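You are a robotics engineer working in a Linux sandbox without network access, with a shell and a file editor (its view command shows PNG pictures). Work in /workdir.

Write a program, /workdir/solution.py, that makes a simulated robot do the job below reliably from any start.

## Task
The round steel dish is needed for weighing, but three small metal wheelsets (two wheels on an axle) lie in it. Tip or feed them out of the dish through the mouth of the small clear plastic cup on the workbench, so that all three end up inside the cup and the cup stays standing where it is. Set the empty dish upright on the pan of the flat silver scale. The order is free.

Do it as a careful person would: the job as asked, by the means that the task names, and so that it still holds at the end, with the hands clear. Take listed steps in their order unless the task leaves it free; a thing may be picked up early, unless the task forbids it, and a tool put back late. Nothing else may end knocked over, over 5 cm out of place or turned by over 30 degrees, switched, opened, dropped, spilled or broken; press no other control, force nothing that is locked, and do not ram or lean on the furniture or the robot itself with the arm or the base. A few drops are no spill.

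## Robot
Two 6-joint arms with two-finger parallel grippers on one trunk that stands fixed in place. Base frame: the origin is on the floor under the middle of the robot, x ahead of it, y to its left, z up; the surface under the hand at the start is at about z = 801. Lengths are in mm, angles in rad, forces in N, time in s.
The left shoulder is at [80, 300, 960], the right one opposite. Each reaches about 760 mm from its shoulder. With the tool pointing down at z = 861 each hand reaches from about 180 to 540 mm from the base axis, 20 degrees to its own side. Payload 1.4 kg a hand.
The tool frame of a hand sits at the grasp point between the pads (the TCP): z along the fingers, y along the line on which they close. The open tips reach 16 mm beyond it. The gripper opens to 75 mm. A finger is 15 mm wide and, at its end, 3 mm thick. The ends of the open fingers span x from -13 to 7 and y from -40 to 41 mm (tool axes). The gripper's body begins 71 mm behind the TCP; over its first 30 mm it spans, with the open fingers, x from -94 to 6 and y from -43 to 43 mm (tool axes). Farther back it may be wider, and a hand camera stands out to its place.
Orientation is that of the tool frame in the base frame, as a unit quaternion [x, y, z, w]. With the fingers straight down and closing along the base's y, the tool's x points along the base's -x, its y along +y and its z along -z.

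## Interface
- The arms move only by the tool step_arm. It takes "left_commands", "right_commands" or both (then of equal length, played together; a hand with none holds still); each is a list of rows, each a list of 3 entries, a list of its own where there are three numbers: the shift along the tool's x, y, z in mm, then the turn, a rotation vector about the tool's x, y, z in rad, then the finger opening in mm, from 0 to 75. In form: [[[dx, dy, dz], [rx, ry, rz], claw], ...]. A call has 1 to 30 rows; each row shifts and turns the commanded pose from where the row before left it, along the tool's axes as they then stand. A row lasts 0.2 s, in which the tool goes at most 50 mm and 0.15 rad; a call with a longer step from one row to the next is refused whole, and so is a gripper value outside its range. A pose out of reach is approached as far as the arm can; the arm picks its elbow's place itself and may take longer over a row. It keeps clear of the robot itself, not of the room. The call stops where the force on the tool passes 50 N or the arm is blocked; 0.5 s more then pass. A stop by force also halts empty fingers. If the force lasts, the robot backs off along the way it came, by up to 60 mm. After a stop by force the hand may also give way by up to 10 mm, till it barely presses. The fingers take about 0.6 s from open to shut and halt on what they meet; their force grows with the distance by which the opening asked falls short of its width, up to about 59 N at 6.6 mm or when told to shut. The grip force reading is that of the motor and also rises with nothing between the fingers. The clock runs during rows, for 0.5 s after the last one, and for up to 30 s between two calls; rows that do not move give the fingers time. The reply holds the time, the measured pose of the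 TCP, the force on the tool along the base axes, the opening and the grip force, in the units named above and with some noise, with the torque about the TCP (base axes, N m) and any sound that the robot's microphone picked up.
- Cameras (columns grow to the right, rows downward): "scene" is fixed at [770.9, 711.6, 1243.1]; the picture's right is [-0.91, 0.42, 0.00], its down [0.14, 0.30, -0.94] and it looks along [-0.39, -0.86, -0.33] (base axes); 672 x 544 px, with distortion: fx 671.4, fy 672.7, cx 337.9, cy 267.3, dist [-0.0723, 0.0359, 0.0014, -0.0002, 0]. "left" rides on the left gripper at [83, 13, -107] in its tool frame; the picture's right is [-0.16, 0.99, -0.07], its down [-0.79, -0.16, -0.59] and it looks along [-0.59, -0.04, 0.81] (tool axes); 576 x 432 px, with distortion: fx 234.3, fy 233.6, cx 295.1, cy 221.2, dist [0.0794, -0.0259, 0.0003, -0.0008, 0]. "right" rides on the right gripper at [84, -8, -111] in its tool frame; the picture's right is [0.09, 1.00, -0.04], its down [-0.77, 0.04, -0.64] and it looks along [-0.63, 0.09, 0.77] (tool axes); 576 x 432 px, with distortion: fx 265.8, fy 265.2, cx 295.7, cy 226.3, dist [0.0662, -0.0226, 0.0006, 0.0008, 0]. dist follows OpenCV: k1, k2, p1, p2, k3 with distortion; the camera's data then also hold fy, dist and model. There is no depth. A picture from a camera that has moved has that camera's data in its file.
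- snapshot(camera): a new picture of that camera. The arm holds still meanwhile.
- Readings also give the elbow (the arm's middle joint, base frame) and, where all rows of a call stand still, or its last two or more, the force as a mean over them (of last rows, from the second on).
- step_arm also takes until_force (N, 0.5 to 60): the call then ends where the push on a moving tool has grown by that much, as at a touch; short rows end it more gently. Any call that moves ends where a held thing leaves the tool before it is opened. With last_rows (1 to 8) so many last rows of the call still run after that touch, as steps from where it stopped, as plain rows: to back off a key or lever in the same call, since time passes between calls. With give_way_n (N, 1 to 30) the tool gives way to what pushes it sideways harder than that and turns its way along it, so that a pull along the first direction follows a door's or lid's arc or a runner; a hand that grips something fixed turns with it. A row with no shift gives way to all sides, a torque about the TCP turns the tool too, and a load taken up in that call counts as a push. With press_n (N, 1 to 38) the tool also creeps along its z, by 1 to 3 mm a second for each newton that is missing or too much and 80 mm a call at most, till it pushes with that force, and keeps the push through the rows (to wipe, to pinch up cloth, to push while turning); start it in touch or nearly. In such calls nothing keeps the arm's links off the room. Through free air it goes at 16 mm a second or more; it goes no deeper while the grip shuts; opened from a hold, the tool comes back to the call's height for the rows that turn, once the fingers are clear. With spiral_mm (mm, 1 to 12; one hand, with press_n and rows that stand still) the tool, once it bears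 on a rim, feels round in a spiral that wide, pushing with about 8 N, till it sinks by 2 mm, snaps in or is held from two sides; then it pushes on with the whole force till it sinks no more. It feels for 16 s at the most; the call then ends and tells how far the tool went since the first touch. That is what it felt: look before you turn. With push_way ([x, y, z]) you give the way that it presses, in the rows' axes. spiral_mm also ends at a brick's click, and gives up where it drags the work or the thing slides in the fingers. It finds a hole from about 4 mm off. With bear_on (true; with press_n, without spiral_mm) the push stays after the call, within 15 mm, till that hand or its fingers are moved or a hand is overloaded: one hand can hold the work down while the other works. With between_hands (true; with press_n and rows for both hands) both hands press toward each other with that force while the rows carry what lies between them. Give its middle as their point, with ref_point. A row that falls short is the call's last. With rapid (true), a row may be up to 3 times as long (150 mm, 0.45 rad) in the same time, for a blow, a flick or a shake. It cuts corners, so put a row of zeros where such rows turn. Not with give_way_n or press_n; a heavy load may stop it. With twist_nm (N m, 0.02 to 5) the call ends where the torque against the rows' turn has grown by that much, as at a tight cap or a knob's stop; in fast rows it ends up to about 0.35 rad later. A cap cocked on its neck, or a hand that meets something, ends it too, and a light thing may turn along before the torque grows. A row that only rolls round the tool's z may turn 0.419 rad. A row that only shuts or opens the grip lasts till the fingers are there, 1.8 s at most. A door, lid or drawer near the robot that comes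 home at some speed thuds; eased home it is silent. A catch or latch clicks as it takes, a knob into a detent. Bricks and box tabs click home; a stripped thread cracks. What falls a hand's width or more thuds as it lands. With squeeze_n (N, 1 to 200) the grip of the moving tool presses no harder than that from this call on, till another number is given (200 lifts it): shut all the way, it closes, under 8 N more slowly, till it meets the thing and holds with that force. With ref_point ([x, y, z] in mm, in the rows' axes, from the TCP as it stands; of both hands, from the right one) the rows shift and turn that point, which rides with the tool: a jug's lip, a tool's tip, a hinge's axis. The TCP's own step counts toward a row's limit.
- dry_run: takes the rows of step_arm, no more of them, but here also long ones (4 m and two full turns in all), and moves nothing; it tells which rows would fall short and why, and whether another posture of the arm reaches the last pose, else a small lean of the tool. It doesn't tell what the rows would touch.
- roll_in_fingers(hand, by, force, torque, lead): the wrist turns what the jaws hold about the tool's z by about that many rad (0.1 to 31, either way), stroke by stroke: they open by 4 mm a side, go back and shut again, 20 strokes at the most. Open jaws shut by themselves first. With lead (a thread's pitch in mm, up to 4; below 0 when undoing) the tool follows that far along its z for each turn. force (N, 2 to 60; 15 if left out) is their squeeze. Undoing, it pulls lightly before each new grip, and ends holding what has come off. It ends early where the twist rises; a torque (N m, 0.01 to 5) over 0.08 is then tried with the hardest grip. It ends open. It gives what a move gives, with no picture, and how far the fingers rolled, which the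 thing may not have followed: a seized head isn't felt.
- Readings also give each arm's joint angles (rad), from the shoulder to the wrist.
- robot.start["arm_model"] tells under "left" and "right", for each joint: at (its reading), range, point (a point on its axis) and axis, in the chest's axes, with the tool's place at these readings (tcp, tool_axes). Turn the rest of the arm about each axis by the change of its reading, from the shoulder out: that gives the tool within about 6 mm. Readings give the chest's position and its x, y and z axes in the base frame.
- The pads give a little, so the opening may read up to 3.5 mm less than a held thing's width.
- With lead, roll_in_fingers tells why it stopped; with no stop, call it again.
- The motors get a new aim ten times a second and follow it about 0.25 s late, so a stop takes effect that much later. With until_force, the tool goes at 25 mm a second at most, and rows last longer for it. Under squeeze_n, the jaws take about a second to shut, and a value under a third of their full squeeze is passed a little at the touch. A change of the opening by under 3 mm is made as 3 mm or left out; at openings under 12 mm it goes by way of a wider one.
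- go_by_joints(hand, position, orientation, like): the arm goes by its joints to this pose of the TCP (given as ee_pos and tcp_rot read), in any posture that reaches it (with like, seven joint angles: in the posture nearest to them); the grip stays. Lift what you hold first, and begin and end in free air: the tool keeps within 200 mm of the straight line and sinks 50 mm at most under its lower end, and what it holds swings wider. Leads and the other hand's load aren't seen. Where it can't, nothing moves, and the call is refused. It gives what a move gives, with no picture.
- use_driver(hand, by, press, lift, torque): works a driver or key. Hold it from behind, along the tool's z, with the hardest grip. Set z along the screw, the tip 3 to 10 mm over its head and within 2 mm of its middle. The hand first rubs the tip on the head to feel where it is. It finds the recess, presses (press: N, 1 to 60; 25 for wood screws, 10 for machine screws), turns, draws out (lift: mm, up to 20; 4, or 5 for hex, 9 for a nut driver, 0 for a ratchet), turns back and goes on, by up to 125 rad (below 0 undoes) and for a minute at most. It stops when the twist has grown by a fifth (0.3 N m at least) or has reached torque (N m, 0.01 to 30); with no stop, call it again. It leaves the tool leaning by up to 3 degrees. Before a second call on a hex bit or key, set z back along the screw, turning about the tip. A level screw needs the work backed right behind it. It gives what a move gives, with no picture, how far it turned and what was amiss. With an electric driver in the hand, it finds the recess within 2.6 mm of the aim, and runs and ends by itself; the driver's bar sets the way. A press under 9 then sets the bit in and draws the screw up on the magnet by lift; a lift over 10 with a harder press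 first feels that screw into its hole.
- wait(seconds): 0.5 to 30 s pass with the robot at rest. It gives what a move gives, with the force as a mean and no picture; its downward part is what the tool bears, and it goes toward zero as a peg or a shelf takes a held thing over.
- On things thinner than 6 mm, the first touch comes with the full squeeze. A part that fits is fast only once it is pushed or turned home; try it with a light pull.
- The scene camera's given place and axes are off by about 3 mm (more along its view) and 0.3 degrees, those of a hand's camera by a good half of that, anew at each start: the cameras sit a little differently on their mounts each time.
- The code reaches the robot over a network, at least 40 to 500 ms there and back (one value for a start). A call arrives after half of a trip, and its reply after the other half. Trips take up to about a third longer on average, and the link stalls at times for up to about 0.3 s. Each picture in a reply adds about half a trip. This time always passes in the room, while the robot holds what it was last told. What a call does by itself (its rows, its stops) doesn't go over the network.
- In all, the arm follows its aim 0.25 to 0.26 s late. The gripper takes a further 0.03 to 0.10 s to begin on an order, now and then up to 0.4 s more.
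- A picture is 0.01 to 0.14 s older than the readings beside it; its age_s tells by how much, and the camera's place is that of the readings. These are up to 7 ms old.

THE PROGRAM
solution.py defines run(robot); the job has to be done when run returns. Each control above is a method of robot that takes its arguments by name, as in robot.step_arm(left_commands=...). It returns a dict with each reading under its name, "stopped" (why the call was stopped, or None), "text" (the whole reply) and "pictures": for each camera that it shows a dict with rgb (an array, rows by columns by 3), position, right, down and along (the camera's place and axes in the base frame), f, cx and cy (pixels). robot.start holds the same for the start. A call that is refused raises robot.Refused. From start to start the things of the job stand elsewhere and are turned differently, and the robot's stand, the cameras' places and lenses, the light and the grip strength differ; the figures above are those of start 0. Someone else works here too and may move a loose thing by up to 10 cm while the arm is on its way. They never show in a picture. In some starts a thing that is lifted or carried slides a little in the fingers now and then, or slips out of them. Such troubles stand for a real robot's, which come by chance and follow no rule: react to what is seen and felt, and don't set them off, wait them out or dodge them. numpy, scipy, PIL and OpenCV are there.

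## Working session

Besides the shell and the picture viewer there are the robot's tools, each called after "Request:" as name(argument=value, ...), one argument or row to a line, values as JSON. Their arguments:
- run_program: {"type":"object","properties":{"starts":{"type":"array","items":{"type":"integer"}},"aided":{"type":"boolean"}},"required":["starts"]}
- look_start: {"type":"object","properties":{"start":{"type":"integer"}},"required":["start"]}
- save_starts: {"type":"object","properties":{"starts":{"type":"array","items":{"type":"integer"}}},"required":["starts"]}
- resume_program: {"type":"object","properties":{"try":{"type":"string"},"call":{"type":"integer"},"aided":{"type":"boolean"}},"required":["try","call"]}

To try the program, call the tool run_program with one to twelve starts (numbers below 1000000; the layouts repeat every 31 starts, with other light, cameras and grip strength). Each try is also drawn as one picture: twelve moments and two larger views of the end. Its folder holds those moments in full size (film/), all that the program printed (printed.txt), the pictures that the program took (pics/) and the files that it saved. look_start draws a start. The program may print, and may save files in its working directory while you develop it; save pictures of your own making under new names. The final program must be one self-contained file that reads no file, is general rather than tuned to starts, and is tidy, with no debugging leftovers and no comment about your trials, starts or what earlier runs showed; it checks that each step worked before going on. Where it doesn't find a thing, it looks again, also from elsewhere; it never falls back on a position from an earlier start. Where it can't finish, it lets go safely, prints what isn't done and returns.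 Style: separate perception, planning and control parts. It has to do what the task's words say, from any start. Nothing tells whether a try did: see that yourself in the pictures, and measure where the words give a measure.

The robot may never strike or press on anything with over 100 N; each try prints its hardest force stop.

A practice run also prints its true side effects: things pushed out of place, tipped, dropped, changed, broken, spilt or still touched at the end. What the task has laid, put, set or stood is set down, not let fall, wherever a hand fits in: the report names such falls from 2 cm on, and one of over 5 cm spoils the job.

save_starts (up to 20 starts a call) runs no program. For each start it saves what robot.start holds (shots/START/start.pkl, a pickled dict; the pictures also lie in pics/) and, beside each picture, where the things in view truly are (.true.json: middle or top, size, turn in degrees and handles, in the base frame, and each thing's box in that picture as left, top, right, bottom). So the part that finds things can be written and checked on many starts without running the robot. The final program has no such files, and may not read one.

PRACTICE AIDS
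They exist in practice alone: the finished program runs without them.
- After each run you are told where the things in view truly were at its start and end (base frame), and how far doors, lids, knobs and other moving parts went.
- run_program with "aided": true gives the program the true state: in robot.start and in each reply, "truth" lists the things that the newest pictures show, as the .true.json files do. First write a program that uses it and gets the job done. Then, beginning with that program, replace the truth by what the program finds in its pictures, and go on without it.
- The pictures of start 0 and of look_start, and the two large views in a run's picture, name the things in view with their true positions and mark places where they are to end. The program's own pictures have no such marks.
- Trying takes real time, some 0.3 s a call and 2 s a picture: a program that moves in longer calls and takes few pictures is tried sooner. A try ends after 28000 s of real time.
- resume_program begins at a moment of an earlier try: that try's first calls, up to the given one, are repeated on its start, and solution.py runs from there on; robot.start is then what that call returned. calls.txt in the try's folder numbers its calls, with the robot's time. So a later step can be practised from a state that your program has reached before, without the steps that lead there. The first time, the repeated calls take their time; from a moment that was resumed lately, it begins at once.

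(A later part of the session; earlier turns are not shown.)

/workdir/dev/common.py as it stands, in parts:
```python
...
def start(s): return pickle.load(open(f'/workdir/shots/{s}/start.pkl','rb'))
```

View /tmp/a.png

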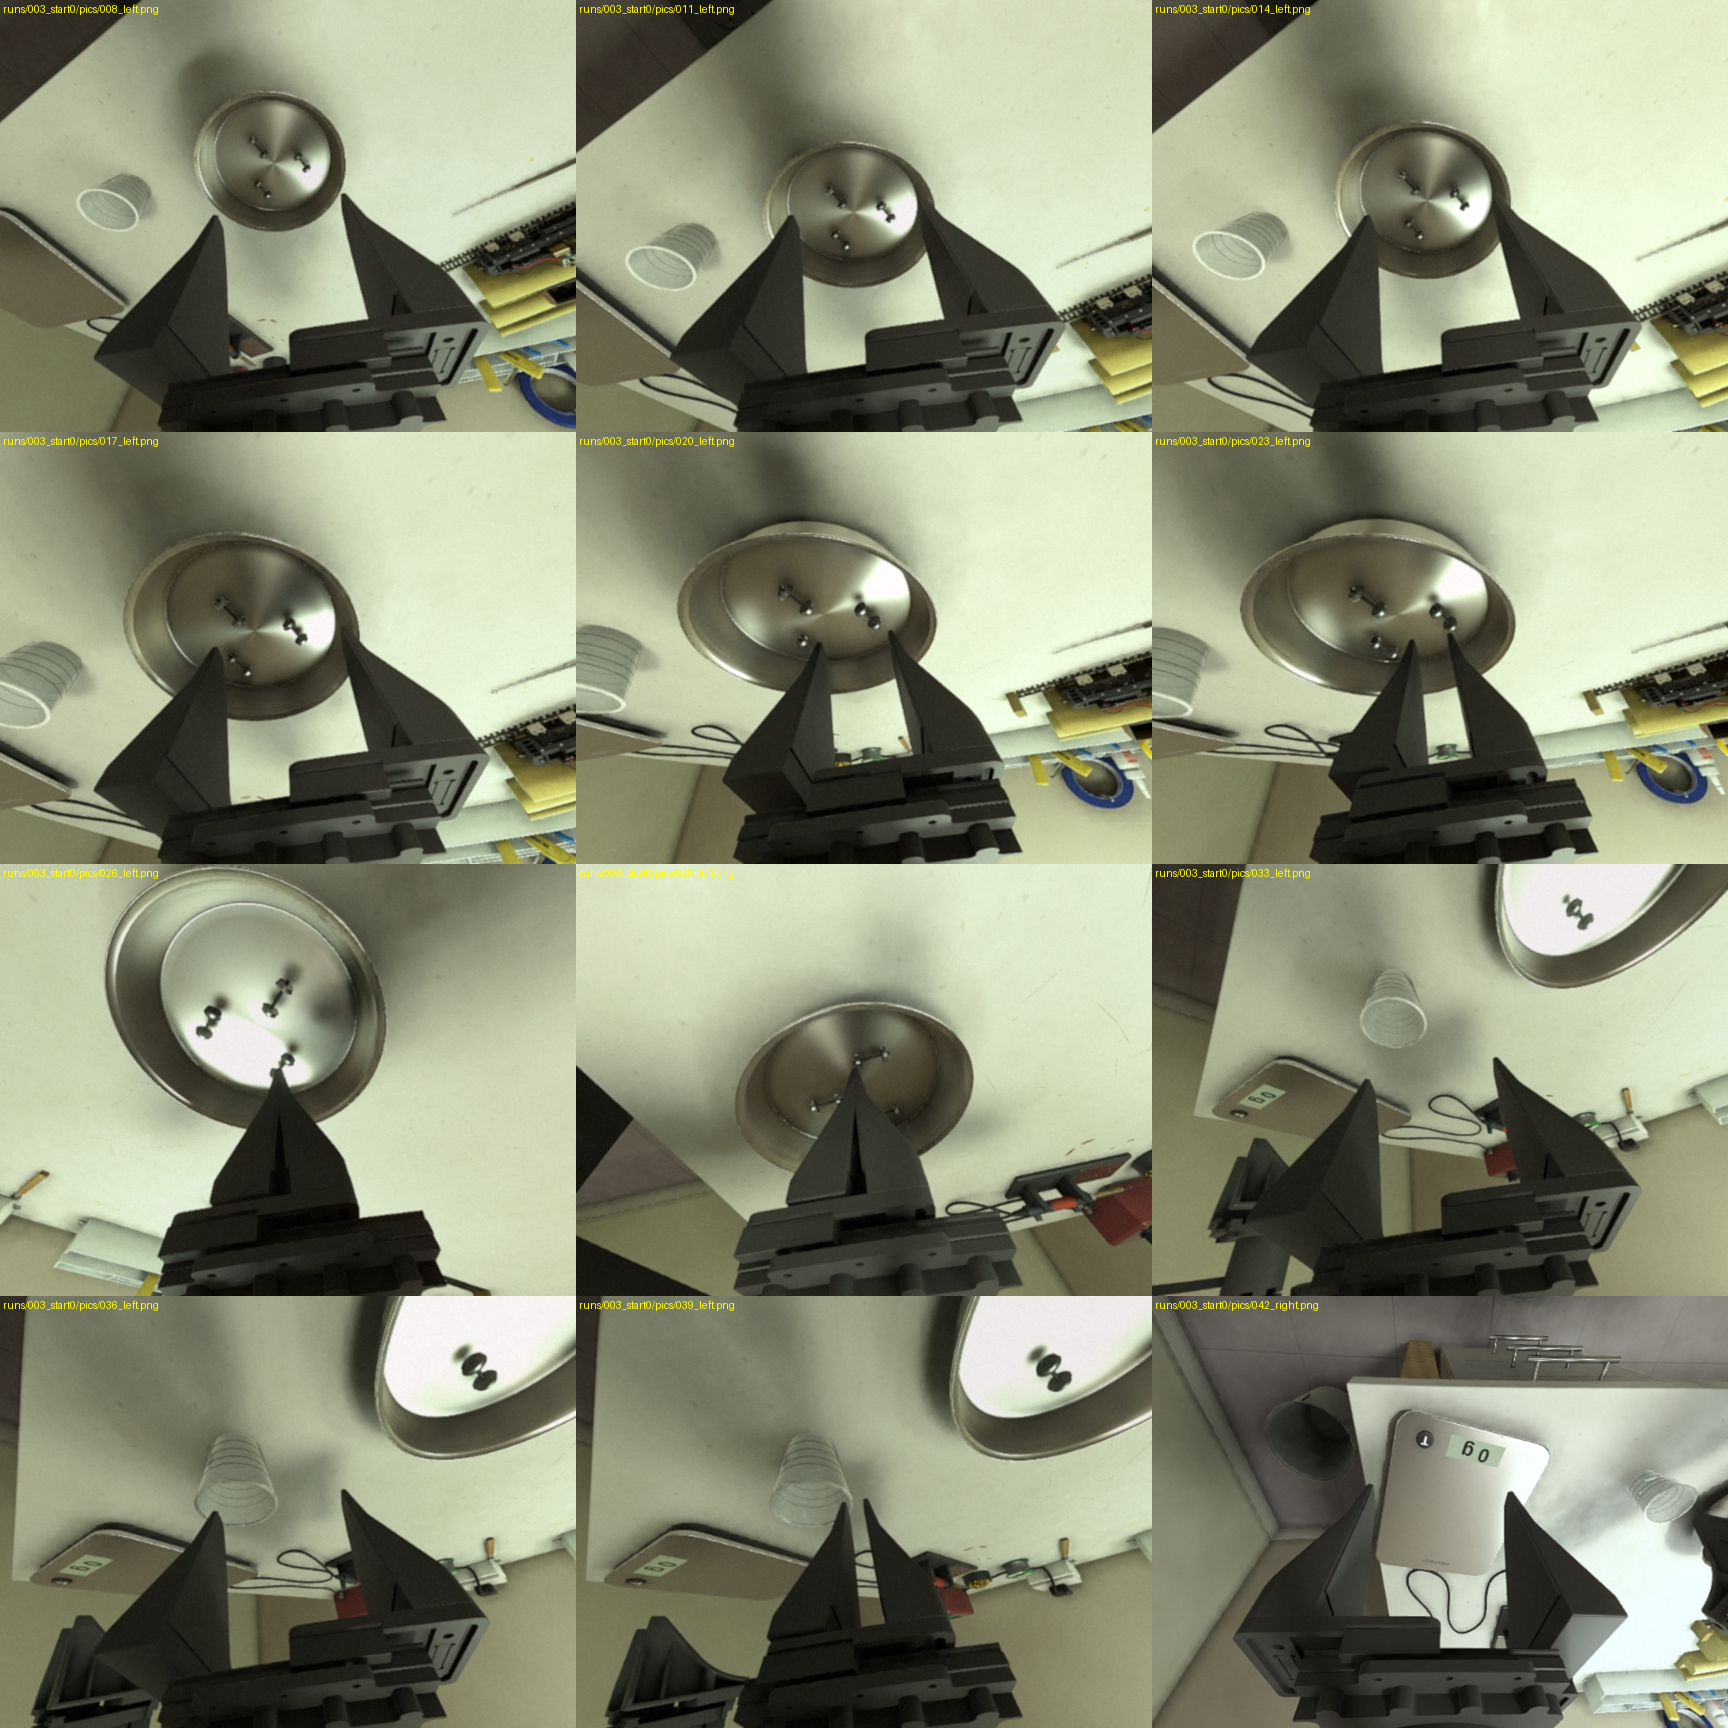

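```bash
cd /workdir; cat > dev/kin.py <<'E'
import numpy as np
from scipy.spatial.transform import Rotation as Rot
def rot(v): return Rot.from_rotvec(v).as_matrix()
def rvec(R): return Rot.from_matrix(R).as_rotvec()
def orient(yaw,tilt,roll=0):
    R0=np.array([[-1,0,0],[0,1,0],[0,0,-1.]])
    return rot([0,0,yaw])@rot([0,-tilt,0])@rot([0,0,roll])@R0
class Kin:
    def __init__(s,start,side):
        m=start['arm_model'][side]
        s.idx=[i for i,a in enumerate(m['axis']) if np.linalg.norm(a)>.5]
        A=np.array(start['chest axes']).T;c=np.array(start['chest position'])
        s.at=np.array(m['at'])[s.idx];s.lim=np.array(m['range'])[s.idx]
        s.pt=np.array(m['point'])[s.idx]@A.T+c;s.ax=np.array(m['axis'])[s.idx]@A.T
        s.ax/=np.linalg.norm(s.ax,axis=1)[:,None]
        s.tcp=A@m['tcp']+c;s.R=Rot.from_matrix(A@np.array(m['tool_axes']).T).as_matrix()
    def fk(s,q,jac=False):
        R=np.eye(3);t=np.zeros(3);P=[];X=[]
        Rs=Rot.from_rotvec(s.ax*(np.asarray(q)-s.at)[:,None]).as_matrix()
        for i in range(6):
            P.append(R@s.pt[i]+t);X.append(R@s.ax[i])
            t=t+R@(s.pt[i]-Rs[i]@s.pt[i]);R=R@Rs[i]
        p=R@s.tcp+t
        if jac:
            P=np.array(P);X=np.array(X)
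            return p,R@s.R,np.vstack([np.cross(X,p-P).T,X.T])
        return p,R@s.R
    def ik(s,p,R,q=None,clip=False):
        q=s.at.copy() if q is None else np.array(q,float)
        W=np.array([1,1,1,200,200,200.])
        for _ in range(60):
            pc,Rc,J=s.fk(q,True);e=np.r_[p-pc,rvec(R@Rc.T)]*W
            if np.linalg.norm(e)<.02:break
            J=J*W[:,None];d=np.linalg.solve(J.T@J+25*np.eye(6),J.T@e)
            q=q+d*min(1,.4/abs(d).max())
            if clip:q=np.clip(q,*s.lim.T)
        return q,np.linalg.norm(e)
E
cd dev; python -c "
from kin import *;from common import *
np.set_printoptions(precision=2,suppress=True,linewidth=150)
K=Kin(start(0),'left')
print(K.lim.T)
p=np.array([446,149,973.]);print(K.ik(p,orient(np.arctan2(p[1]-300,p[0]-60),0)))
for z in [740,800,860,920,980,1040]:
  for roll in [0,1.57]:
    o=[]
    for tilt in [0,10,20,30,40,50]:
        ok=[]
        for r in range(200,760,10):
            q,e=K.ik(np.array([60+r,300,z]),orient(0,np.radians(tilt),roll),clip=True)
            if e<.1: ok.append(r)
        o.append((tilt,min(ok),max(ok)) if ok else None)
    print(z,roll,o)
"
```

```text
[[-2.58 -1.54  0.03 -1.54  0.03 -2.06]
 [ 3.02  2.06  3.05  1.54  3.11  2.06]]
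(array([ 0.37,  0.86,  0.63,  1.66,  1.57, -0.  ]), np.float64(0.002537967439740407))
740 0 [(0, 200, 490), (10, 200, 530), (20, 200, 570), (30, 200, 610), (40, 230, 650), (50, 260, 690)]
740 1.57 [(0, 200, 530), (10, 200, 570), (20, 200, 610), (30, 220, 650), (40, 250, 680), (50, 300, 710)]
800 0 [(0, 200, 480), (10, 200, 520), (20, 200, 570), (30, 200, 610), (40, 210, 650), (50, 260, 690)]
800 1.57 [(0, 200, 520), (10, 200, 570), (20, 200, 610), (30, 200, 650), (40, 250, 680), (50, 290, 710)]
860 0 [(0, 200, 470), (10, 200, 510), (20, 200, 550), (30, 200, 600), (40, 200, 640), (50, 200, 680)]
860 1.57 [(0, 200, 510), (10, 200, 550), (20, 200, 600), (30, 200, 640), (40, 200, 680), (50, 260, 710)]
920 0 [(0, 200, 440), (10, 200, 490), (20, 200, 530), (30, 200, 580), (40, 200, 620), (50, 200, 670)]
920 1.57 [(0, 200, 480), (10, 200, 530), (20, 200, 580), (30, 200, 620), (40, 200, 660), (50, 200, 700)]
980 0 [(0, 200, 380), (10, 200, 450), (20, 200, 500), (30, 200, 550), (40, 200, 600), (50, 200, 640)]
980 1.57 [(0, 200, 420), (10, 200, 500), (20, 200, 550), (30, 200, 600), (40, 200, 640), (50, 200, 680)]
1040 0 [None, (10, 200, 380), (20, 200, 460), (30, 200, 510), (40, 200, 560), (50, 200, 610)]
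1040 1.57 [None, (10, 200, 430), (20, 200, 510), (30, 200, 560), (40, 200, 610), (50, 200, 660)]
```

```bash
cd /workdir; cat > dev/base0.py <<'E'
import pickle,time
np.set_printoptions(precision=2,suppress=True,linewidth=170)
LOG=[]
class Arm:
    def __init__(s,robot,side):
        s.r=robot;s.side=side;s.last=robot.start;s.K=Kin(robot.start,side)
        s.p,s.R=s.meas();s.g=75.
    def q(s): return np.array(s.last[s.side+'_joint angles'])[s.K.idx]
    def meas(s):
        return np.array(s.last[s.side+'_ee_pos'],float),Rot.from_quat(s.last[s.side+'_tcp_rot']).as_matrix()
    def go(s,p,R=None,g=None,step=30,tag='',hold=0,**kw):
        p=np.array(p,float);R=s.R if R is None else R
        if g is not None: s.g=g
        rv=rvec(s.R.T@R)
        n=int(max(1,np.ceil(np.linalg.norm(p-s.p)/step),np.ceil(np.linalg.norm(rv)/0.12)))
        rows=[];Rc=s.R.copy()
        for i in range(n):
            rows.append([(Rc.T@(p-s.p)/n).tolist(),(rv/n).tolist(),s.g]);Rc=Rc@rot(rv/n)
        rows+=[[[0,0,0],[0,0,0],s.g]]*hold
        s.last=s.r.step_arm(**{s.side+'_commands':rows},**kw)
        s.p,s.R=p,R
        pm,Rm=s.meas();qc,e=s.K.ik(p,R,s.q())
        print(tag,'t',s.last['clock'],'cmd',p.round(1),'err',(pm-p).round(1),np.degrees(rvec(Rm@R.T)).round(1),'dq',((s.q()-qc)*1000).round(),'fk',(s.K.fk(s.q())[0]-pm).round(1),'F',s.last[s.side+'_contact_force'],s.last[s.side+'_finger_gap'],s.last[s.side+'_grip_force'],s.last['stopped'])
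def snap(robot,c,tag='',arm=None):
    r=dict(robot.snapshot(camera=c));r['tag']=tag
    if arm: r['read']={k:v for k,v in arm.last.items() if k not in('truth','pictures')}
    LOG.append(r);return r
az=lambda p,y=300:np.arctan2(p[1]-y,p[0]-60)
E
cat > dev/e1.py <<'E'
def run(robot):
    T={t['name']:t for t in robot.start['truth']}
    dish=np.array(T['steel parts dish']['centre']);cup=np.array(T['mixing cup']['centre'])
    L=Arm(robot,'left')
    L.go(L.p+[0,0,30])
    p=dish+[0,0,70]
    L.go(p,orient(az(p),0.2),20)
    L.go(p,hold=5)
    for d in ([3,0,0],[0,3,0],[0,0,3]):
        for sg in [1,1,1,1,-1,-1,-1,-1]:
            L.go(L.p+np.array(d)*sg,tag=str(np.array(d)*sg))
    for d in ([0,0,30],[0,0,-30],[30,0,0],[-30,0,0],[0,30,0],[0,-30,0]):
        L.go(L.p+d,step=5,tag='slow')
    for d in ([0,0,30],[0,0,-30],[30,0,0],[-30,0,0],[0,30,0],[0,-30,0]):
        L.go(L.p+d,step=30,tag='fast')
    p=np.array([450,330,880.])
    L.go(p,orient(0,0.0),20)
    L.go([450,330,835.],step=10)
    for i in range(14):
        L.go(L.p+[0,0,-2],tag='down')
    snap(robot,'left');snap(robot,'scene')
    L.go([450,330,850.],step=10)
    L.go([450,330,835.],step=10)
    L.go([450,330,800.],step=2,until_force=6);print(L.last['text'])
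    L.go(L.p,hold=2)
    L.go(L.p+[0,0,30],step=10)
    L.go(L.p+[0,0,-10],step=10)
    pickle.dump(LOG,open('log.pkl','wb'))
E
cat dev/kin.py dev/base0.py dev/e1.py > solution.py
```

```text
(no output)
```

Request:
run_program(
  starts=[0],
  aided=true,
)

```text
start 0: the program ran to its end; ended at 73 s after 63 calls; force stops 0; side effects: none; picture: runs/004_start0/film.png
truly, at the start (base frame, mm): spare wheelset middle [487.0, 180.0, 821.0], turned -81.0 degrees; mixing cup middle [431.0, -22.0, 827.0], turned -16.0 degrees; spare wheelset middle [496.0, 123.0, 821.0], turned -81.0 degrees; spare wheelset middle [451.0, 145.0, 821.0], turned -81.0 degrees; steel parts dish middle [476.0, 149.0, 823.0], turned -81.0 degrees; kitchen scale pan top [489.0, -273.0, 820.0], turned -102.0 degrees; kitchen scale tare button middle [372.0, -306.0, 821.0], slid to -0.0 (shut 0.0, open 2.0); kitchen scale middle [471.0, -269.0, 810.0], turned -102.0 degrees; soldering iron cord middle [707.0, -239.0, 805.0]; sound decoder middle [742.0, 458.0, 863.0], turned -75.0 degrees; motor flywheel middle [741.0, 460.0, 847.0], turned to 0.0 degrees (shut 0.0, open 360.0); locomotive chassis middle [742.0, 455.0, 842.0], turned -75.0 degrees; wire harness middle [732.0, 502.0, 879.0], turned to -0.0 degrees (shut -100.0, open 0.0); harness socket middle [731.0, 508.0, 893.0], turned to -25.0 degrees (shut -25.0, open 90.0); front truck middle [724.0, 524.0, 829.0], turned to -0.0 degrees (shut 0.0, open 4.0); soldering iron middle [778.0, -121.0, 840.0], turned 2.0 degrees
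truly, at the end (base frame, mm): spare wheelset middle [487.0, 180.0, 821.0], turned -81.0 degrees; mixing cup middle [431.0, -22.0, 827.0], turned -16.0 degrees; spare wheelset middle [496.0, 123.0, 821.0], turned -81.0 degrees; steel parts dish middle [476.0, 149.0, 823.0], turned -81.0 degrees; kitchen scale pan top [489.0, -273.0, 820.0], turned -102.0 degrees; kitchen scale tare button middle [372.0, -306.0, 821.0], slid to -0.0 (shut 0.0, open 2.0); kitchen scale middle [471.0, -269.0, 810.0], turned -102.0 degrees; steel probe middle [654.0, 413.0, 804.0], turned -82.0 degrees; locomotive chassis middle [742.0, 455.0, 842.0], turned -75.0 degrees; motor flywheel middle [741.0, 460.0, 847.0], turned to 0.0 degrees (shut 0.0, open 360.0); soldering iron cord middle [707.0, -239.0, 805.0]; second stand right roller middle [730.0, 503.0, 815.0], turned to 0.1 degrees (shut 0.0, open 360.0); front truck trailing wheelset middle [729.0, 506.0, 823.0], turned to -0.0 degrees (shut 0.0, open 360.0); roller stand middle [729.0, 506.0, 811.0], turned -75.0 degrees; front truck middle [724.0, 524.0, 829.0], turned to -0.0 degrees (shut 0.0, open 4.0); front truck leading wheelset middle [720.0, 537.0, 823.0], turned to -0.0 degrees (shut 0.0, open 360.0)
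truly, parts that move: kitchen scale tare button slides from 0 (shut) to 2 (open) mm: -0 at the start, -0 to -0 on the way, -0 at the end; motor flywheel turns from 0 (shut) to 360 (open) degrees: 0 at the start, 0 to 0 on the way, 0 at the end; wire harness turns from -100 (shut) to 0 (open) degrees: -0 at the start, -0 to -0 on the way, -0 at the end; harness socket turns from -25 (shut) to 90 (open) degrees: -25 at the start, -25 to -25 on the way, -25 at the end; front truck turns from 0 (shut) to 4 (open) degrees: -0 at the start, -0 to -0 on the way, -0 at the end; top pedestal drawer slides from 0 (shut) to 469 (open) mm: 0 at the start, 0 to 0 on the way, 0 at the end; second stand right roller turns from 0 (shut) to 360 (open) degrees: 0.1 at the start, 0.1 to 0.1 on the way, 0.1 at the end; front truck trailing wheelset turns from 0 (shut) to 360 (open) degrees: -0 at the start, -0 to -0 on the way, -0 at the end
0.2 0.1 None
down t 59.2 cmd [450. 330. 811.] err [ 1.9 -0.6  6. ] [ 0.  -0.7  0.2] dq [  2. -16.   0.   1.   0.   7.] fk [ 0.1 -0.1  0. ] F [1.0, 0.0, 1.7] 20.2 0.1 None
down t 60.2 cmd [450. 330. 809.] err [ 1.9 -0.2  7.9] [ 0.  -0.8  0.3] dq [  2. -17.  -3.   7.   0.   5.] fk [-0.2 -0.5 -0.6] F [-0.5, 0.2, 2.2] 20.2 0.1 None
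down t 61.1 cmd [450. 330. 807.] err [ 2.2 -0.5  9.7] [ 0.  -0.8  0.3] dq [  2. -21.  -5.  12.   0.   5.] fk [-0.3 -0.2 -0.5] F [0.7, 0.5, 3.7] 20.2 0.1 None
 t 63.5 cmd [450. 330. 850.] err [-3.  -1.  -6.7] [-0.1  0.8  0.2] dq [  2.  10.  15. -11.   0.   5.] fk [-0.2 -0.  -0.5] F [-0.1, -0.5, -2.2] 20.2 0.1 None
 t 64.6 cmd [450. 330. 835.] err [ 0.1 -0.6  1.4] [ 0.  -0.2  0.3] dq [ 2. -5.  6. -2.  0.  5.] fk [-0.7 -0.2 -0.6] F [2.1, 0.1, 0.9] 20.2 0.2 None
 t 68.9 cmd [450. 330. 800.] err [ 0.6 -0.9 17.8] [ 0.1 -0.5  0.2] dq [  2. -34. -17.  44.   0.   7.] fk [-0.1  0.1 -0. ] F [-0.6, -0.3, 0.0] 20.2 0.1 stopped in row 18 (left hand): the force on the tool changed by as much as was asked; the commanded pose now lies on the row's line, as far along as the tool got
clock: 68.9
left_ee_pos: [450.6, 329.1, 817.8]
left_tcp_rot: [-0.002, 1.0, 0.001, 0.004]
left_contact_force: [-0.6, -0.3, 0.0]
left_moment: [-0.02, 0.05, 0.03]
left_finger_gap: 20.2
left_grip_force: 0.1
left_joint angles: [-0.068, 0.75, 0.0, 1.445, 0.939, 1.571, -0.063]
left_elbow: [260.1, 313.0, 1153.0]
right_ee_pos: [396.8, -299.8, 884.3]
right_tcp_rot: [-0.004, 1.0, -0.003, 0.001]
right_contact_force: [0.3, 0.0, -0.9]
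right_moment: [0.01, 0.02, -0.01]
right_finger_gap: 75.0
right_grip_force: 0.1
right_joint angles: [0.005, 0.466, 0.0, 1.63, 1.044, 1.578, -0.005]
right_elbow: [199.0, -299.0, 1196.0]
left joints allow a turn about the tool's z of: [1.92, -2.094]
chest position: [-0.1, -0.2, 959.7]
chest axes: [[1.0, 0.0, 0.0], [0.0, 1.0, 0.0], [0.0, 0.0, 1.0]]
stopped in row 18 (left hand): the force on the tool changed by as much as was asked; the commanded pose now lies on the row's line, as far along as the tool got
 t 70.2 cmd [450. 330. 800.] err [-0.2 -1.1 18. ] [ 0.  -0.2  0.2] dq [  4. -34. -17.  47.   0.   7.] fk [ 0.  -0.6 -0.1] F [-3.4, 0.2, 0.0] 20.2 0.2 None
 t 71.6 cmd [450. 330. 830.] err [-2.7 -1.2  9. ] [0.  0.9 0.2] dq [  4.  -7. -21.  43.   0.   5.] fk [-0.  -0.5 -0.5] F [-2.2, 0.0, -3.5] 20.2 0.0 None
 t 72.5 cmd [450. 330. 820.] err [ 1.2 -0.3 16.8] [0.  0.  0.2] dq [  2. -19. -35.  55.   0.   5.] fk [-0.4 -0.4 -0.5] F [1.8, -0.9, 0.5] 20.2 0.1 None
```

```bash
cd /workdir; cat $(ls -d runs/* | tail -1)/printed.txt | head -60
```

```text
 t 0.8 cmd [399.6 300.4 915.3] err [-1.1  0.4 -6.8] [0.1 0.9 0.1] dq [-0. 15.  9. -9.  1.  2.] fk [-0.1 -0.3 -0.2] F [-0.9, -0.5, -1.6] 75.0 0.0 None
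 t 2.7 cmd [476. 149. 893.] err [-2.2  1.   1.6] [-0.   0.1  0.6] dq [ -1. -12.  13.  -1.   0.  10.] fk [-0.  -0.3  0.2] F [-9.5, 3.7, -2.0] 20.2 0.0 None
 t 4.6 cmd [476. 149. 893.] err [-1.7  0.8  1.9] [-0.1  0.1  0.6] dq [ -2. -11.  11.  -1.  -2.  10.] fk [-0.3 -0.1 -0.3] F [-4.3, 2.4, -1.7] 20.2 0.0 None
[3 0 0] t 5.6 cmd [479. 149. 893.] err [-0.6  0.6  1.7] [-0.3 -0.2  0.7] dq [ -1. -11.  12.  -8.  -1.  12.] fk [ 0.  -0.5 -0.2] F [-9.9, 4.0, -2.5] 20.2 0.0 None
[3 0 0] t 6.6 cmd [482. 149. 893.] err [ 0.3 -0.4  1.6] [-0.3 -0.4  0.4] dq [ 1. -9.  8. -9. -1.  7.] fk [-0.  -0.6  0.2] F [-6.4, 2.2, -0.4] 20.2 0.1 None
[3 0 0] t 7.5 cmd [485. 149. 893.] err [ 0.1 -0.5  2.9] [-0.3 -0.5  0.3] dq [  1. -11.   9.  -7.  -0.   5.] fk [-0.4 -0.2 -0.5] F [-6.1, 2.5, -1.5] 20.2 0.0 None
[3 0 0] t 8.4 cmd [488. 149. 893.] err [-0.1 -1.1  2.3] [-0.3 -0.4  0.3] dq [ 1. -8.  9. -8.  0.  6.] fk [ 0.   0.3 -1. ] F [-7.6, 2.3, -1.5] 20.2 0.0 None
[-3  0  0] t 9.3 cmd [485. 149. 893.] err [ 1.  -0.7  0.1] [-0.1 -0.1  0.3] dq [ 1.  5. -7.  1. -0.  5.] fk [-0.1 -0.4 -0.6] F [3.3, -2.4, 1.5] 20.2 0.0 None
[-3  0  0] t 10.2 cmd [482. 149. 893.] err [-0.5  0.1 -4.5] [0.3 0.9 0.2] dq [  1.  18. -10.   9.  -1.   3.] fk [-0.5 -0.4 -0.8] F [4.4, -1.4, -0.1] 20.2 0.1 None
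[-3  0  0] t 11.2 cmd [479. 149. 893.] err [-0.7  0.6 -5.7] [0.3 0.9 0.2] dq [-1. 17. -6.  5. -1.  1.] fk [ 0.   0.  -0.1] F [9.6, -3.0, -0.4] 20.2 0.1 None
[-3  0  0] t 12.2 cmd [476. 149. 893.] err [-0.2  1.3 -5.1] [0.3 0.9 0.1] dq [-2. 17. -9.  9. -2. -1.] fk [-0.3 -0.6  0.2] F [5.4, -2.4, 0.6] 20.2 0.1 None
[0 3 0] t 13.1 cmd [476. 152. 893.] err [-0.8 -0.1 -4.9] [0.2 0.9 0.3] dq [ 1. 17. -9.  7. -0.  5.] fk [ 0.3 -0.3  0.1] F [5.5, -1.4, 0.9] 20.2 0.0 None
[0 3 0] t 14.0 cmd [476. 155. 893.] err [-1.1 -1.3 -5.3] [0.2 0.9 0.3] dq [ 4. 18. -9.  8.  1.  8.] fk [-0.1 -0.3  0. ] F [6.0, -2.4, 1.2] 20.2 0.1 None
[0 3 0] t 14.9 cmd [476. 158. 893.] err [-1.3 -0.5 -5.4] [0.3 1.  0.3] dq [ 3. 16. -6.  8.  2.  7.] fk [-0.5 -0.3 -0.1] F [6.4, -3.4, 0.8] 20.2 0.1 None
[0 3 0] t 15.9 cmd [476. 161. 893.] err [-1.1  0.3 -5.9] [0.4 1.  0.3] dq [ 3. 18. -6.  6.  1.  6.] fk [-0.4 -1.  -0.1] F [5.9, -1.6, -1.1] 20.2 0.1 None
[ 0 -3  0] t 16.8 cmd [476. 158. 893.] err [-1.7  1.9 -6.2] [0.4 1.  0.2] dq [-3. 15.  1.  4.  2.  0.] fk [-0.   0.3 -0.6] F [1.4, -0.3, -0.8] 20.2 0.1 None
[ 0 -3  0] t 17.7 cmd [476. 155. 893.] err [-1.6  3.8 -5.9] [0.4 1.  0.1] dq [-5. 11.  9. -0.  1. -4.] fk [-0.5 -0.4 -0.9] F [-0.7, 0.1, -1.8] 20.2 0.0 None
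[ 0 -3  0] t 18.6 cmd [476. 152. 893.] err [-0.3  2.5 -3.3] [ 0.1  0.5 -0.1] dq [-4.  7.  4. -2. -0. -5.] fk [ 0.  -0.2 -0.5] F [-2.9, 0.4, -1.5] 20.2 0.1 None
[ 0 -3  0] t 19.5 cmd [476. 149. 893.] err [ 0.2  1.7 -1.5] [ 0.1  0.1 -0.1] dq [-4.  2.  4. -3. -2. -4.] fk [-0.2 -0.1 -0.5] F [-5.2, 2.6, -2.2] 20.2 0.0 None
[0 0 3] t 20.4 cmd [476. 149. 896.] err [ 0.2  1.8 -2.3] [-0.   0.2 -0.1] dq [-4.  2.  7. -5. -2. -4.] fk [-0.4 -0.1 -0.2] F [-4.0, 1.2, -2.5] 20.2 0.0 None
[0 0 3] t 21.3 cmd [476. 149. 899.] err [ 0.1  1.7 -3.1] [-0.   0.3 -0.1] dq [-4.  3.  8. -6. -2. -2.] fk [-0.3 -0.1 -0.1] F [-3.4, 1.9, -1.1] 20.2 0.1 None
[0 0 3] t 22.3 cmd [476. 149. 902.] err [ 0.   1.8 -3.2] [-0.   0.3  0. ] dq [-4.  4.  8. -7. -2. -2.] fk [-0.3 -0.2 -0.5] F [-3.7, 0.9, -0.8] 20.2 0.2 None
[0 0 3] t 23.3 cmd [476. 149. 905.] err [-0.4  1.6 -4.2] [0.1 0.4 0. ] dq [-4.  5. 12. -8. -2. -2.] fk [-0.4  0.2 -0.7] F [-3.1, 1.2, -2.1] 20.2 0.0 None
[ 0  0 -3] t 24.2 cmd [476. 149. 902.] err [-0.1  1.3 -1.3] [0.1 0.4 0. ] dq [-2.  4.  1.  1. -2. -2.] fk [-0.6 -0.5 -0.6] F [1.4, -1.3, 0.6] 20.2 0.0 None
[ 0  0 -3] t 25.2 cmd [476. 149. 899.] err [0.9 1.1 1.5] [-0.1  0.2  0. ] dq [-2.  3. -9. 10. -2. -2.] fk [-0.9 -0.6 -0.4] F [5.6, -2.0, 1.3] 20.2 0.0 None
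[ 0  0 -3] t 26.2 cmd [476. 149. 896.] err [0.3 1.1 1.5] [-0.1  0.2  0. ] dq [-2.  2. -9.  9. -2. -2.] fk [-0.  -0.6  0.1] F [3.5, 0.1, 1.4] 20.2 0.0 None
[ 0  0 -3] t 27.1 cmd [476. 149. 893.] err [0.5 1.  1.5] [-0.1  0.1  0. ] dq [-2.  2. -8.  7. -2. -2.] fk [ 0.1 -0.7 -0.3] F [1.6, -0.6, 0.9] 20.2 0.1 None
slow t 29.1 cmd [476. 149. 923.] err [-0.4  1.2 -3.5] [0.1 0.4 0. ] dq [-2.  3.  9. -6. -2. -1.] fk [-0.3 -0.4 -0.1] F [-0.7, 0.4, -0.8] 20.2 0.1 None
slow t 31.0 cmd [476. 149. 893.] err [0.6 1.  0.9] [-0.1  0.1  0. ] dq [-2.  2. -4.  6. -2. -1.] fk [-0.8 -0.4 -0.7] F [2.2, -1.2, 2.3] 20.2 0.0 None
slow t 32.9 cmd [506. 149. 893.] err [ 0.2 -1.5  3. ] [-0.2 -0.6  0.3] dq [  4. -11.   9.  -8.   2.   7.] fk [-0.4 -0.2 -0.4] F [-8.2, 2.6, -1.9] 20.2 0.1 None
slow t 34.8 cmd [476. 149. 893.] err [ 0.   1.5 -5.1] [ 0.2  1.1 -0.1] dq [ -4.  19. -11.  11.  -2.  -2.] fk [-0.3  0.1 -0.1] F [6.6, -2.0, 0.4] 20.2 0.1 None
slow t 36.7 cmd [476. 179. 893.] err [-1.2  0.  -5.4] [0.4 0.9 0.3] dq [ 2. 16. -4.  6.  4.  5.] fk [-0.3 -0.  -0.2] F [4.0, -1.8, -1.0] 20.2 0.1 None
slow t 38.6 cmd [476. 149. 893.] err [0.2 0.3 2.4] [-0.4 -0.5 -0.1] dq [ -2. -11.  11.  -8.  -5.  -2.] fk [-0.6 -0.1 -0.7] F [-5.0, 1.8, -0.2] 20.2 0.0 None
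fast t 39.6 cmd [476. 149. 923.] err [ 0.4 -0.1  1.4] [-0.4 -0.4 -0.1] dq [-2. -9.  9. -8. -5. -2.] fk [-0.4  0.1  0.1] F [-7.2, 2.5, -2.1] 20.2 0.1 None
fast t 40.5 cmd [476. 149. 893.] err [ 1.6 -0.7  5.5] [-0.4 -0.6 -0.1] dq [-1. -7. -8.  4. -5. -1.] fk [-0.1 -0.3 -0.4] F [5.6, -1.3, 1.4] 20.2 0.2 None
fast t 41.4 cmd [506. 149. 893.] err [-0.1 -2.8  2.2] [-0.4 -0.5 -0. ] dq [  6. -13.  14. -13.  -1.   5.] fk [-0.4 -0.2  0. ] F [-10.2, 2.4, -2.2] 20.2 0.1 None
fast t 42.3 cmd [476. 149. 893.] err [ 0.4  1.6 -6.9] [0.2 0.9 0.2] dq [-4. 21. -6.  2. -4. -1.] fk [-0.2 -0.6 -0.4] F [9.7, -3.3, -0.1] 20.2 0.1 None
fast t 43.2 cmd [476. 179. 893.] err [-0.7 -0.5 -5.1] [0.4 0.7 0.3] dq [ 2. 15. -4.  2.  4.  7.] fk [ 0.1  0.1 -0.1] F [11.0, -3.2, 0.1] 20.2 0.0 None
fast t 44.2 cmd [476. 149. 893.] err [-0.3 -0.3  3.7] [-0.3 -0.6 -0.2] dq [  1. -16.  12.  -8.  -2.  -1.] fk [-0.1 -0.5  0.1] F [-9.4, 4.7, -1.9] 20.2 0.0 None
 t 46.4 cmd [450. 330. 880.] err [ 0.1 -0.5  2.4] [ 0.  -0.6  0.2] dq [  2. -14.  14. -10.   0.   5.] fk [-0.4 -0.3 -0.4] F [-8.4, -0.5, -2.1] 20.2 0.0 None
 t 48.1 cmd [450. 330. 835.] err [ 2.4 -0.6  6.5] [ 0.  -0.9  0.2] dq [  2. -14.  -3.   3.  -2.   5.] fk [-0.3 -0.4 -0.4] F [-0.2, 0.7, 2.5] 20.2 0.2 None
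down t 49.0 cmd [450. 330. 833.] err [ 2.4 -0.2  5.2] [ 0.  -0.8  0.3] dq [  2. -11.  -3.   0.   0.   5.] fk [-0.1 -0.4 -0.5] F [1.3, 0.4, 0.9] 20.2 0.0 None
down t 49.9 cmd [450. 330. 831.] err [ 2.  -0.2  5.6] [ 0.  -0.8  0.3] dq [ -0. -14.  -2.   2.   0.   5.] fk [-0.2  0.3 -0.1] F [3.0, 0.2, 1.2] 20.2 0.0 None
down t 50.8 cmd [450. 330. 829.] err [ 1.9 -0.2  5.9] [ 0.  -0.8  0.3] dq [  2. -15.  -2.   3.   0.   5.] fk [ 0.1 -0.4  0.4] F [0.4, -1.5, 1.5] 20.2 0.1 None
down t 51.8 cmd [450. 330. 827.] err [ 1.7 -0.7  5.7] [ 0.  -0.8  0.2] dq [  2. -14.   0.   1.   0.   5.] fk [ 0.   0.  -0.4] F [0.0, 1.1, 1.2] 20.2 0.0 None
down t 52.7 cmd [450. 330. 825.] err [ 2.3 -0.8  6.2] [ 0.  -0.8  0.2] dq [  2. -14.  -2.   2.  -2.   5.] fk [-0.1 -0.2 -0.4] F [0.2, 0.6, 3.6] 20.2 0.0 None
down t 53.6 cmd [450. 330. 823.] err [ 2.7 -0.6  5.7] [ 0.  -0.9  0.3] dq [  2. -13.  -4.   1.   0.   5.] fk [ 0.   0.  -0.1] F [0.7, -0.4, 1.9] 20.2 0.1 None
down t 54.5 cmd [450. 330. 821.] err [ 2.  -0.4  6. ] [ 0.  -0.9  0.3] dq [  2. -16.  -0.   0.   0.   5.] fk [ 0.1 -0.2 -0.1] F [1.0, -1.0, 2.0] 20.2 0.0 None
down t 55.6 cmd [450. 330. 819.] err [ 2.3 -0.3  6.1] [ 0.  -0.8  0.3] dq [  2. -14.  -3.   3.   0.   5.] fk [ 0.1 -0.3 -0.2] F [0.5, -0.5, 1.8] 20.2 0.0 None
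down t 56.5 cmd [450. 330. 817.] err [ 2.2 -0.1  6.3] [ 0.  -0.8  0.3] dq [  2. -15.  -2.   2.   0.   5.] fk [-0.  -0.5 -0.4] F [0.3, -0.1, 1.1] 20.2 0.0 None
down t 57.4 cmd [450. 330. 815.] err [ 2.5 -0.2  5.9] [ 0.  -0.8  0.3] dq [ -0. -15.  -3.   1.   0.   5.] fk [0.2 0.4 0.2] F [0.2, 0.6, 1.2] 20.2 0.0 None
down t 58.3 cmd [450. 330. 813.] err [ 2.7 -0.5  5.6] [ 0.  -0.8  0.2] dq [  2. -13.  -4.   2.   0.   5.] fk [-0.1 -0.1  0.1] F [0.4, 0.3, 1.5] 20.2 0.1 None
down t 59.2 cmd [450. 330. 811.] err [ 1.9 -0.6  6. ] [ 0.  -0.7  0.2] dq [  2. -16.   0.   1.   0.   7.] fk [ 0.1 -0.1  0. ] F [1.0, 0.0, 1.7] 20.2 0.1 None
down t 60.2 cmd [450. 330. 809.] err [ 1.9 -0.2  7.9] [ 0.  -0.8  0.3] dq [  2. -17.  -3.   7.   0.   5.] fk [-0.2 -0.5 -0.6] F [-0.5, 0.2, 2.2] 20.2 0.1 None
down t 61.1 cmd [450. 330. 807.] err [ 2.2 -0.5  9.7] [ 0.  -0.8  0.3] dq [  2. -21.  -5.  12.   0.   5.] fk [-0.3 -0.2 -0.5] F [0.7, 0.5, 3.7] 20.2 0.1 None
 t 63.5 cmd [450. 330. 850.] err [-3.  -1.  -6.7] [-0.1  0.8  0.2] dq [  2.  10.  15. -11.   0.   5.] fk [-0.2 -0.  -0.5] F [-0.1, -0.5, -2.2] 20.2 0.1 None
 t 64.6 cmd [450. 330. 835.] err [ 0.1 -0.6  1.4] [ 0.  -0.2  0.3] dq [ 2. -5.  6. -2.  0.  5.] fk [-0.7 -0.2 -0.6] F [2.1, 0.1, 0.9] 20.2 0.2 None
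 t 68.9 cmd [450. 330. 800.] err [ 0.6 -0.9 17.8] [ 0.1 -0.5  0.2] dq [  2. -34. -17.  44.   0.   7.] fk [-0.1  0.1 -0. ] F [-0.6, -0.3, 0.0] 20.2 0.1 stopped in row 18 (left hand): the force on the tool changed by as much as was asked; the commanded pose now lies on the row's line, as far along as the tool got
clock: 68.9
left_ee_pos: [450.6, 329.1, 817.8]
```

```bash
cd /workdir; cat > dev/e2.py <<'E'
def settle(L,p,R=None,g=None,n=3,tol=1.0,axes=(1,1,1)):
    p=np.array(p,float)
    L.go(p,R,g)
    for i in range(n):
        e=(p-L.meas()[0])*axes
        if np.linalg.norm(e)<tol:break
        L.go(L.p+e,tag='corr')
def run(robot):
    tr=robot.start['truth']
    T={t['name']:t for t in tr}
    W=[t for t in tr if t['name']=='spare wheelset']
    dish=np.array(T['steel parts dish']['centre']);cup=np.array(T['mixing cup']['centre']);top=T['mixing cup']['foot_top_z'][1]
    L=Arm(robot,'left');Rr=Arm(robot,'right')
    L.go(np.r_[L.p[:2],max(L.p[2],top+60)])
    Rr.go(np.r_[Rr.p[:2],max(Rr.p[2],top+60)])
    Rr.go(np.r_[cup[:2]+[-40,-110],top+10],orient(0.5,0.3,0.5))
    for k,w in enumerate(W):
        c=np.array(w['centre']);a=np.radians(w['yaw']+90);fl=w['foot_top_z'][0]
        tilt=[0.05,0.2,0.35][k]
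        R=orient(a,tilt)
        tip=R@[1,0,16]
        p=np.r_[c[:2],fl]-tip
        L.go(np.r_[p[:2],top+40],R,26)
        settle(L,p+[0,0,14],axes=(1,1,0))
        snap(robot,'left','pre',L)
        L.go(L.p+[0,0,p[2]+6-L.meas()[0][2]])
        for i in range(8):
            z=L.meas()[0][2];L.go(L.p+[0,0,-2.5],tag='down')
            if z-L.meas()[0][2]<0.8:break
        print('touch tip',L.meas()[0]+tip,'floor',fl,c)
        snap(robot,'left','down',L)
        L.go(L.p+[0,0,5],g=0,hold=6,squeeze_n=12)
        snap(robot,'left','shut',L)
        L.go(np.r_[L.p[:2],top+45],step=15)
        r=snap(robot,'left','lift',L);print(L.meas()[0],[t for t in r['truth'] if t['name']=='spare wheelset'])
        R=orient(az(cup),0.35);tip=R@[1,0,12]
        settle(L,np.r_[cup[:2],top+25]-tip,R,axes=(1,1,0))
        snap(robot,'left','cup',L);snap(robot,'right','cup',Rr)
        settle(L,np.r_[cup[:2],top-15]-tip,R,axes=(1,1,0))
        r=snap(robot,'left','in',L);snap(robot,'right','in',Rr);print(L.meas()[0]+tip,[t for t in r['truth'] if t['name']=='spare wheelset'])
        L.go(L.p,g=18,hold=3)
        L.go(L.p+[0,0,70],step=15)
        r=snap(robot,'left','out',L);print([t for t in r['truth'] if t['name'] in('spare wheelset','mixing cup')])
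    pickle.dump(LOG,open('log.pkl','wb'))
E
cat dev/kin.py dev/base0.py dev/e2.py > solution.py
```

```text
(no output)
```

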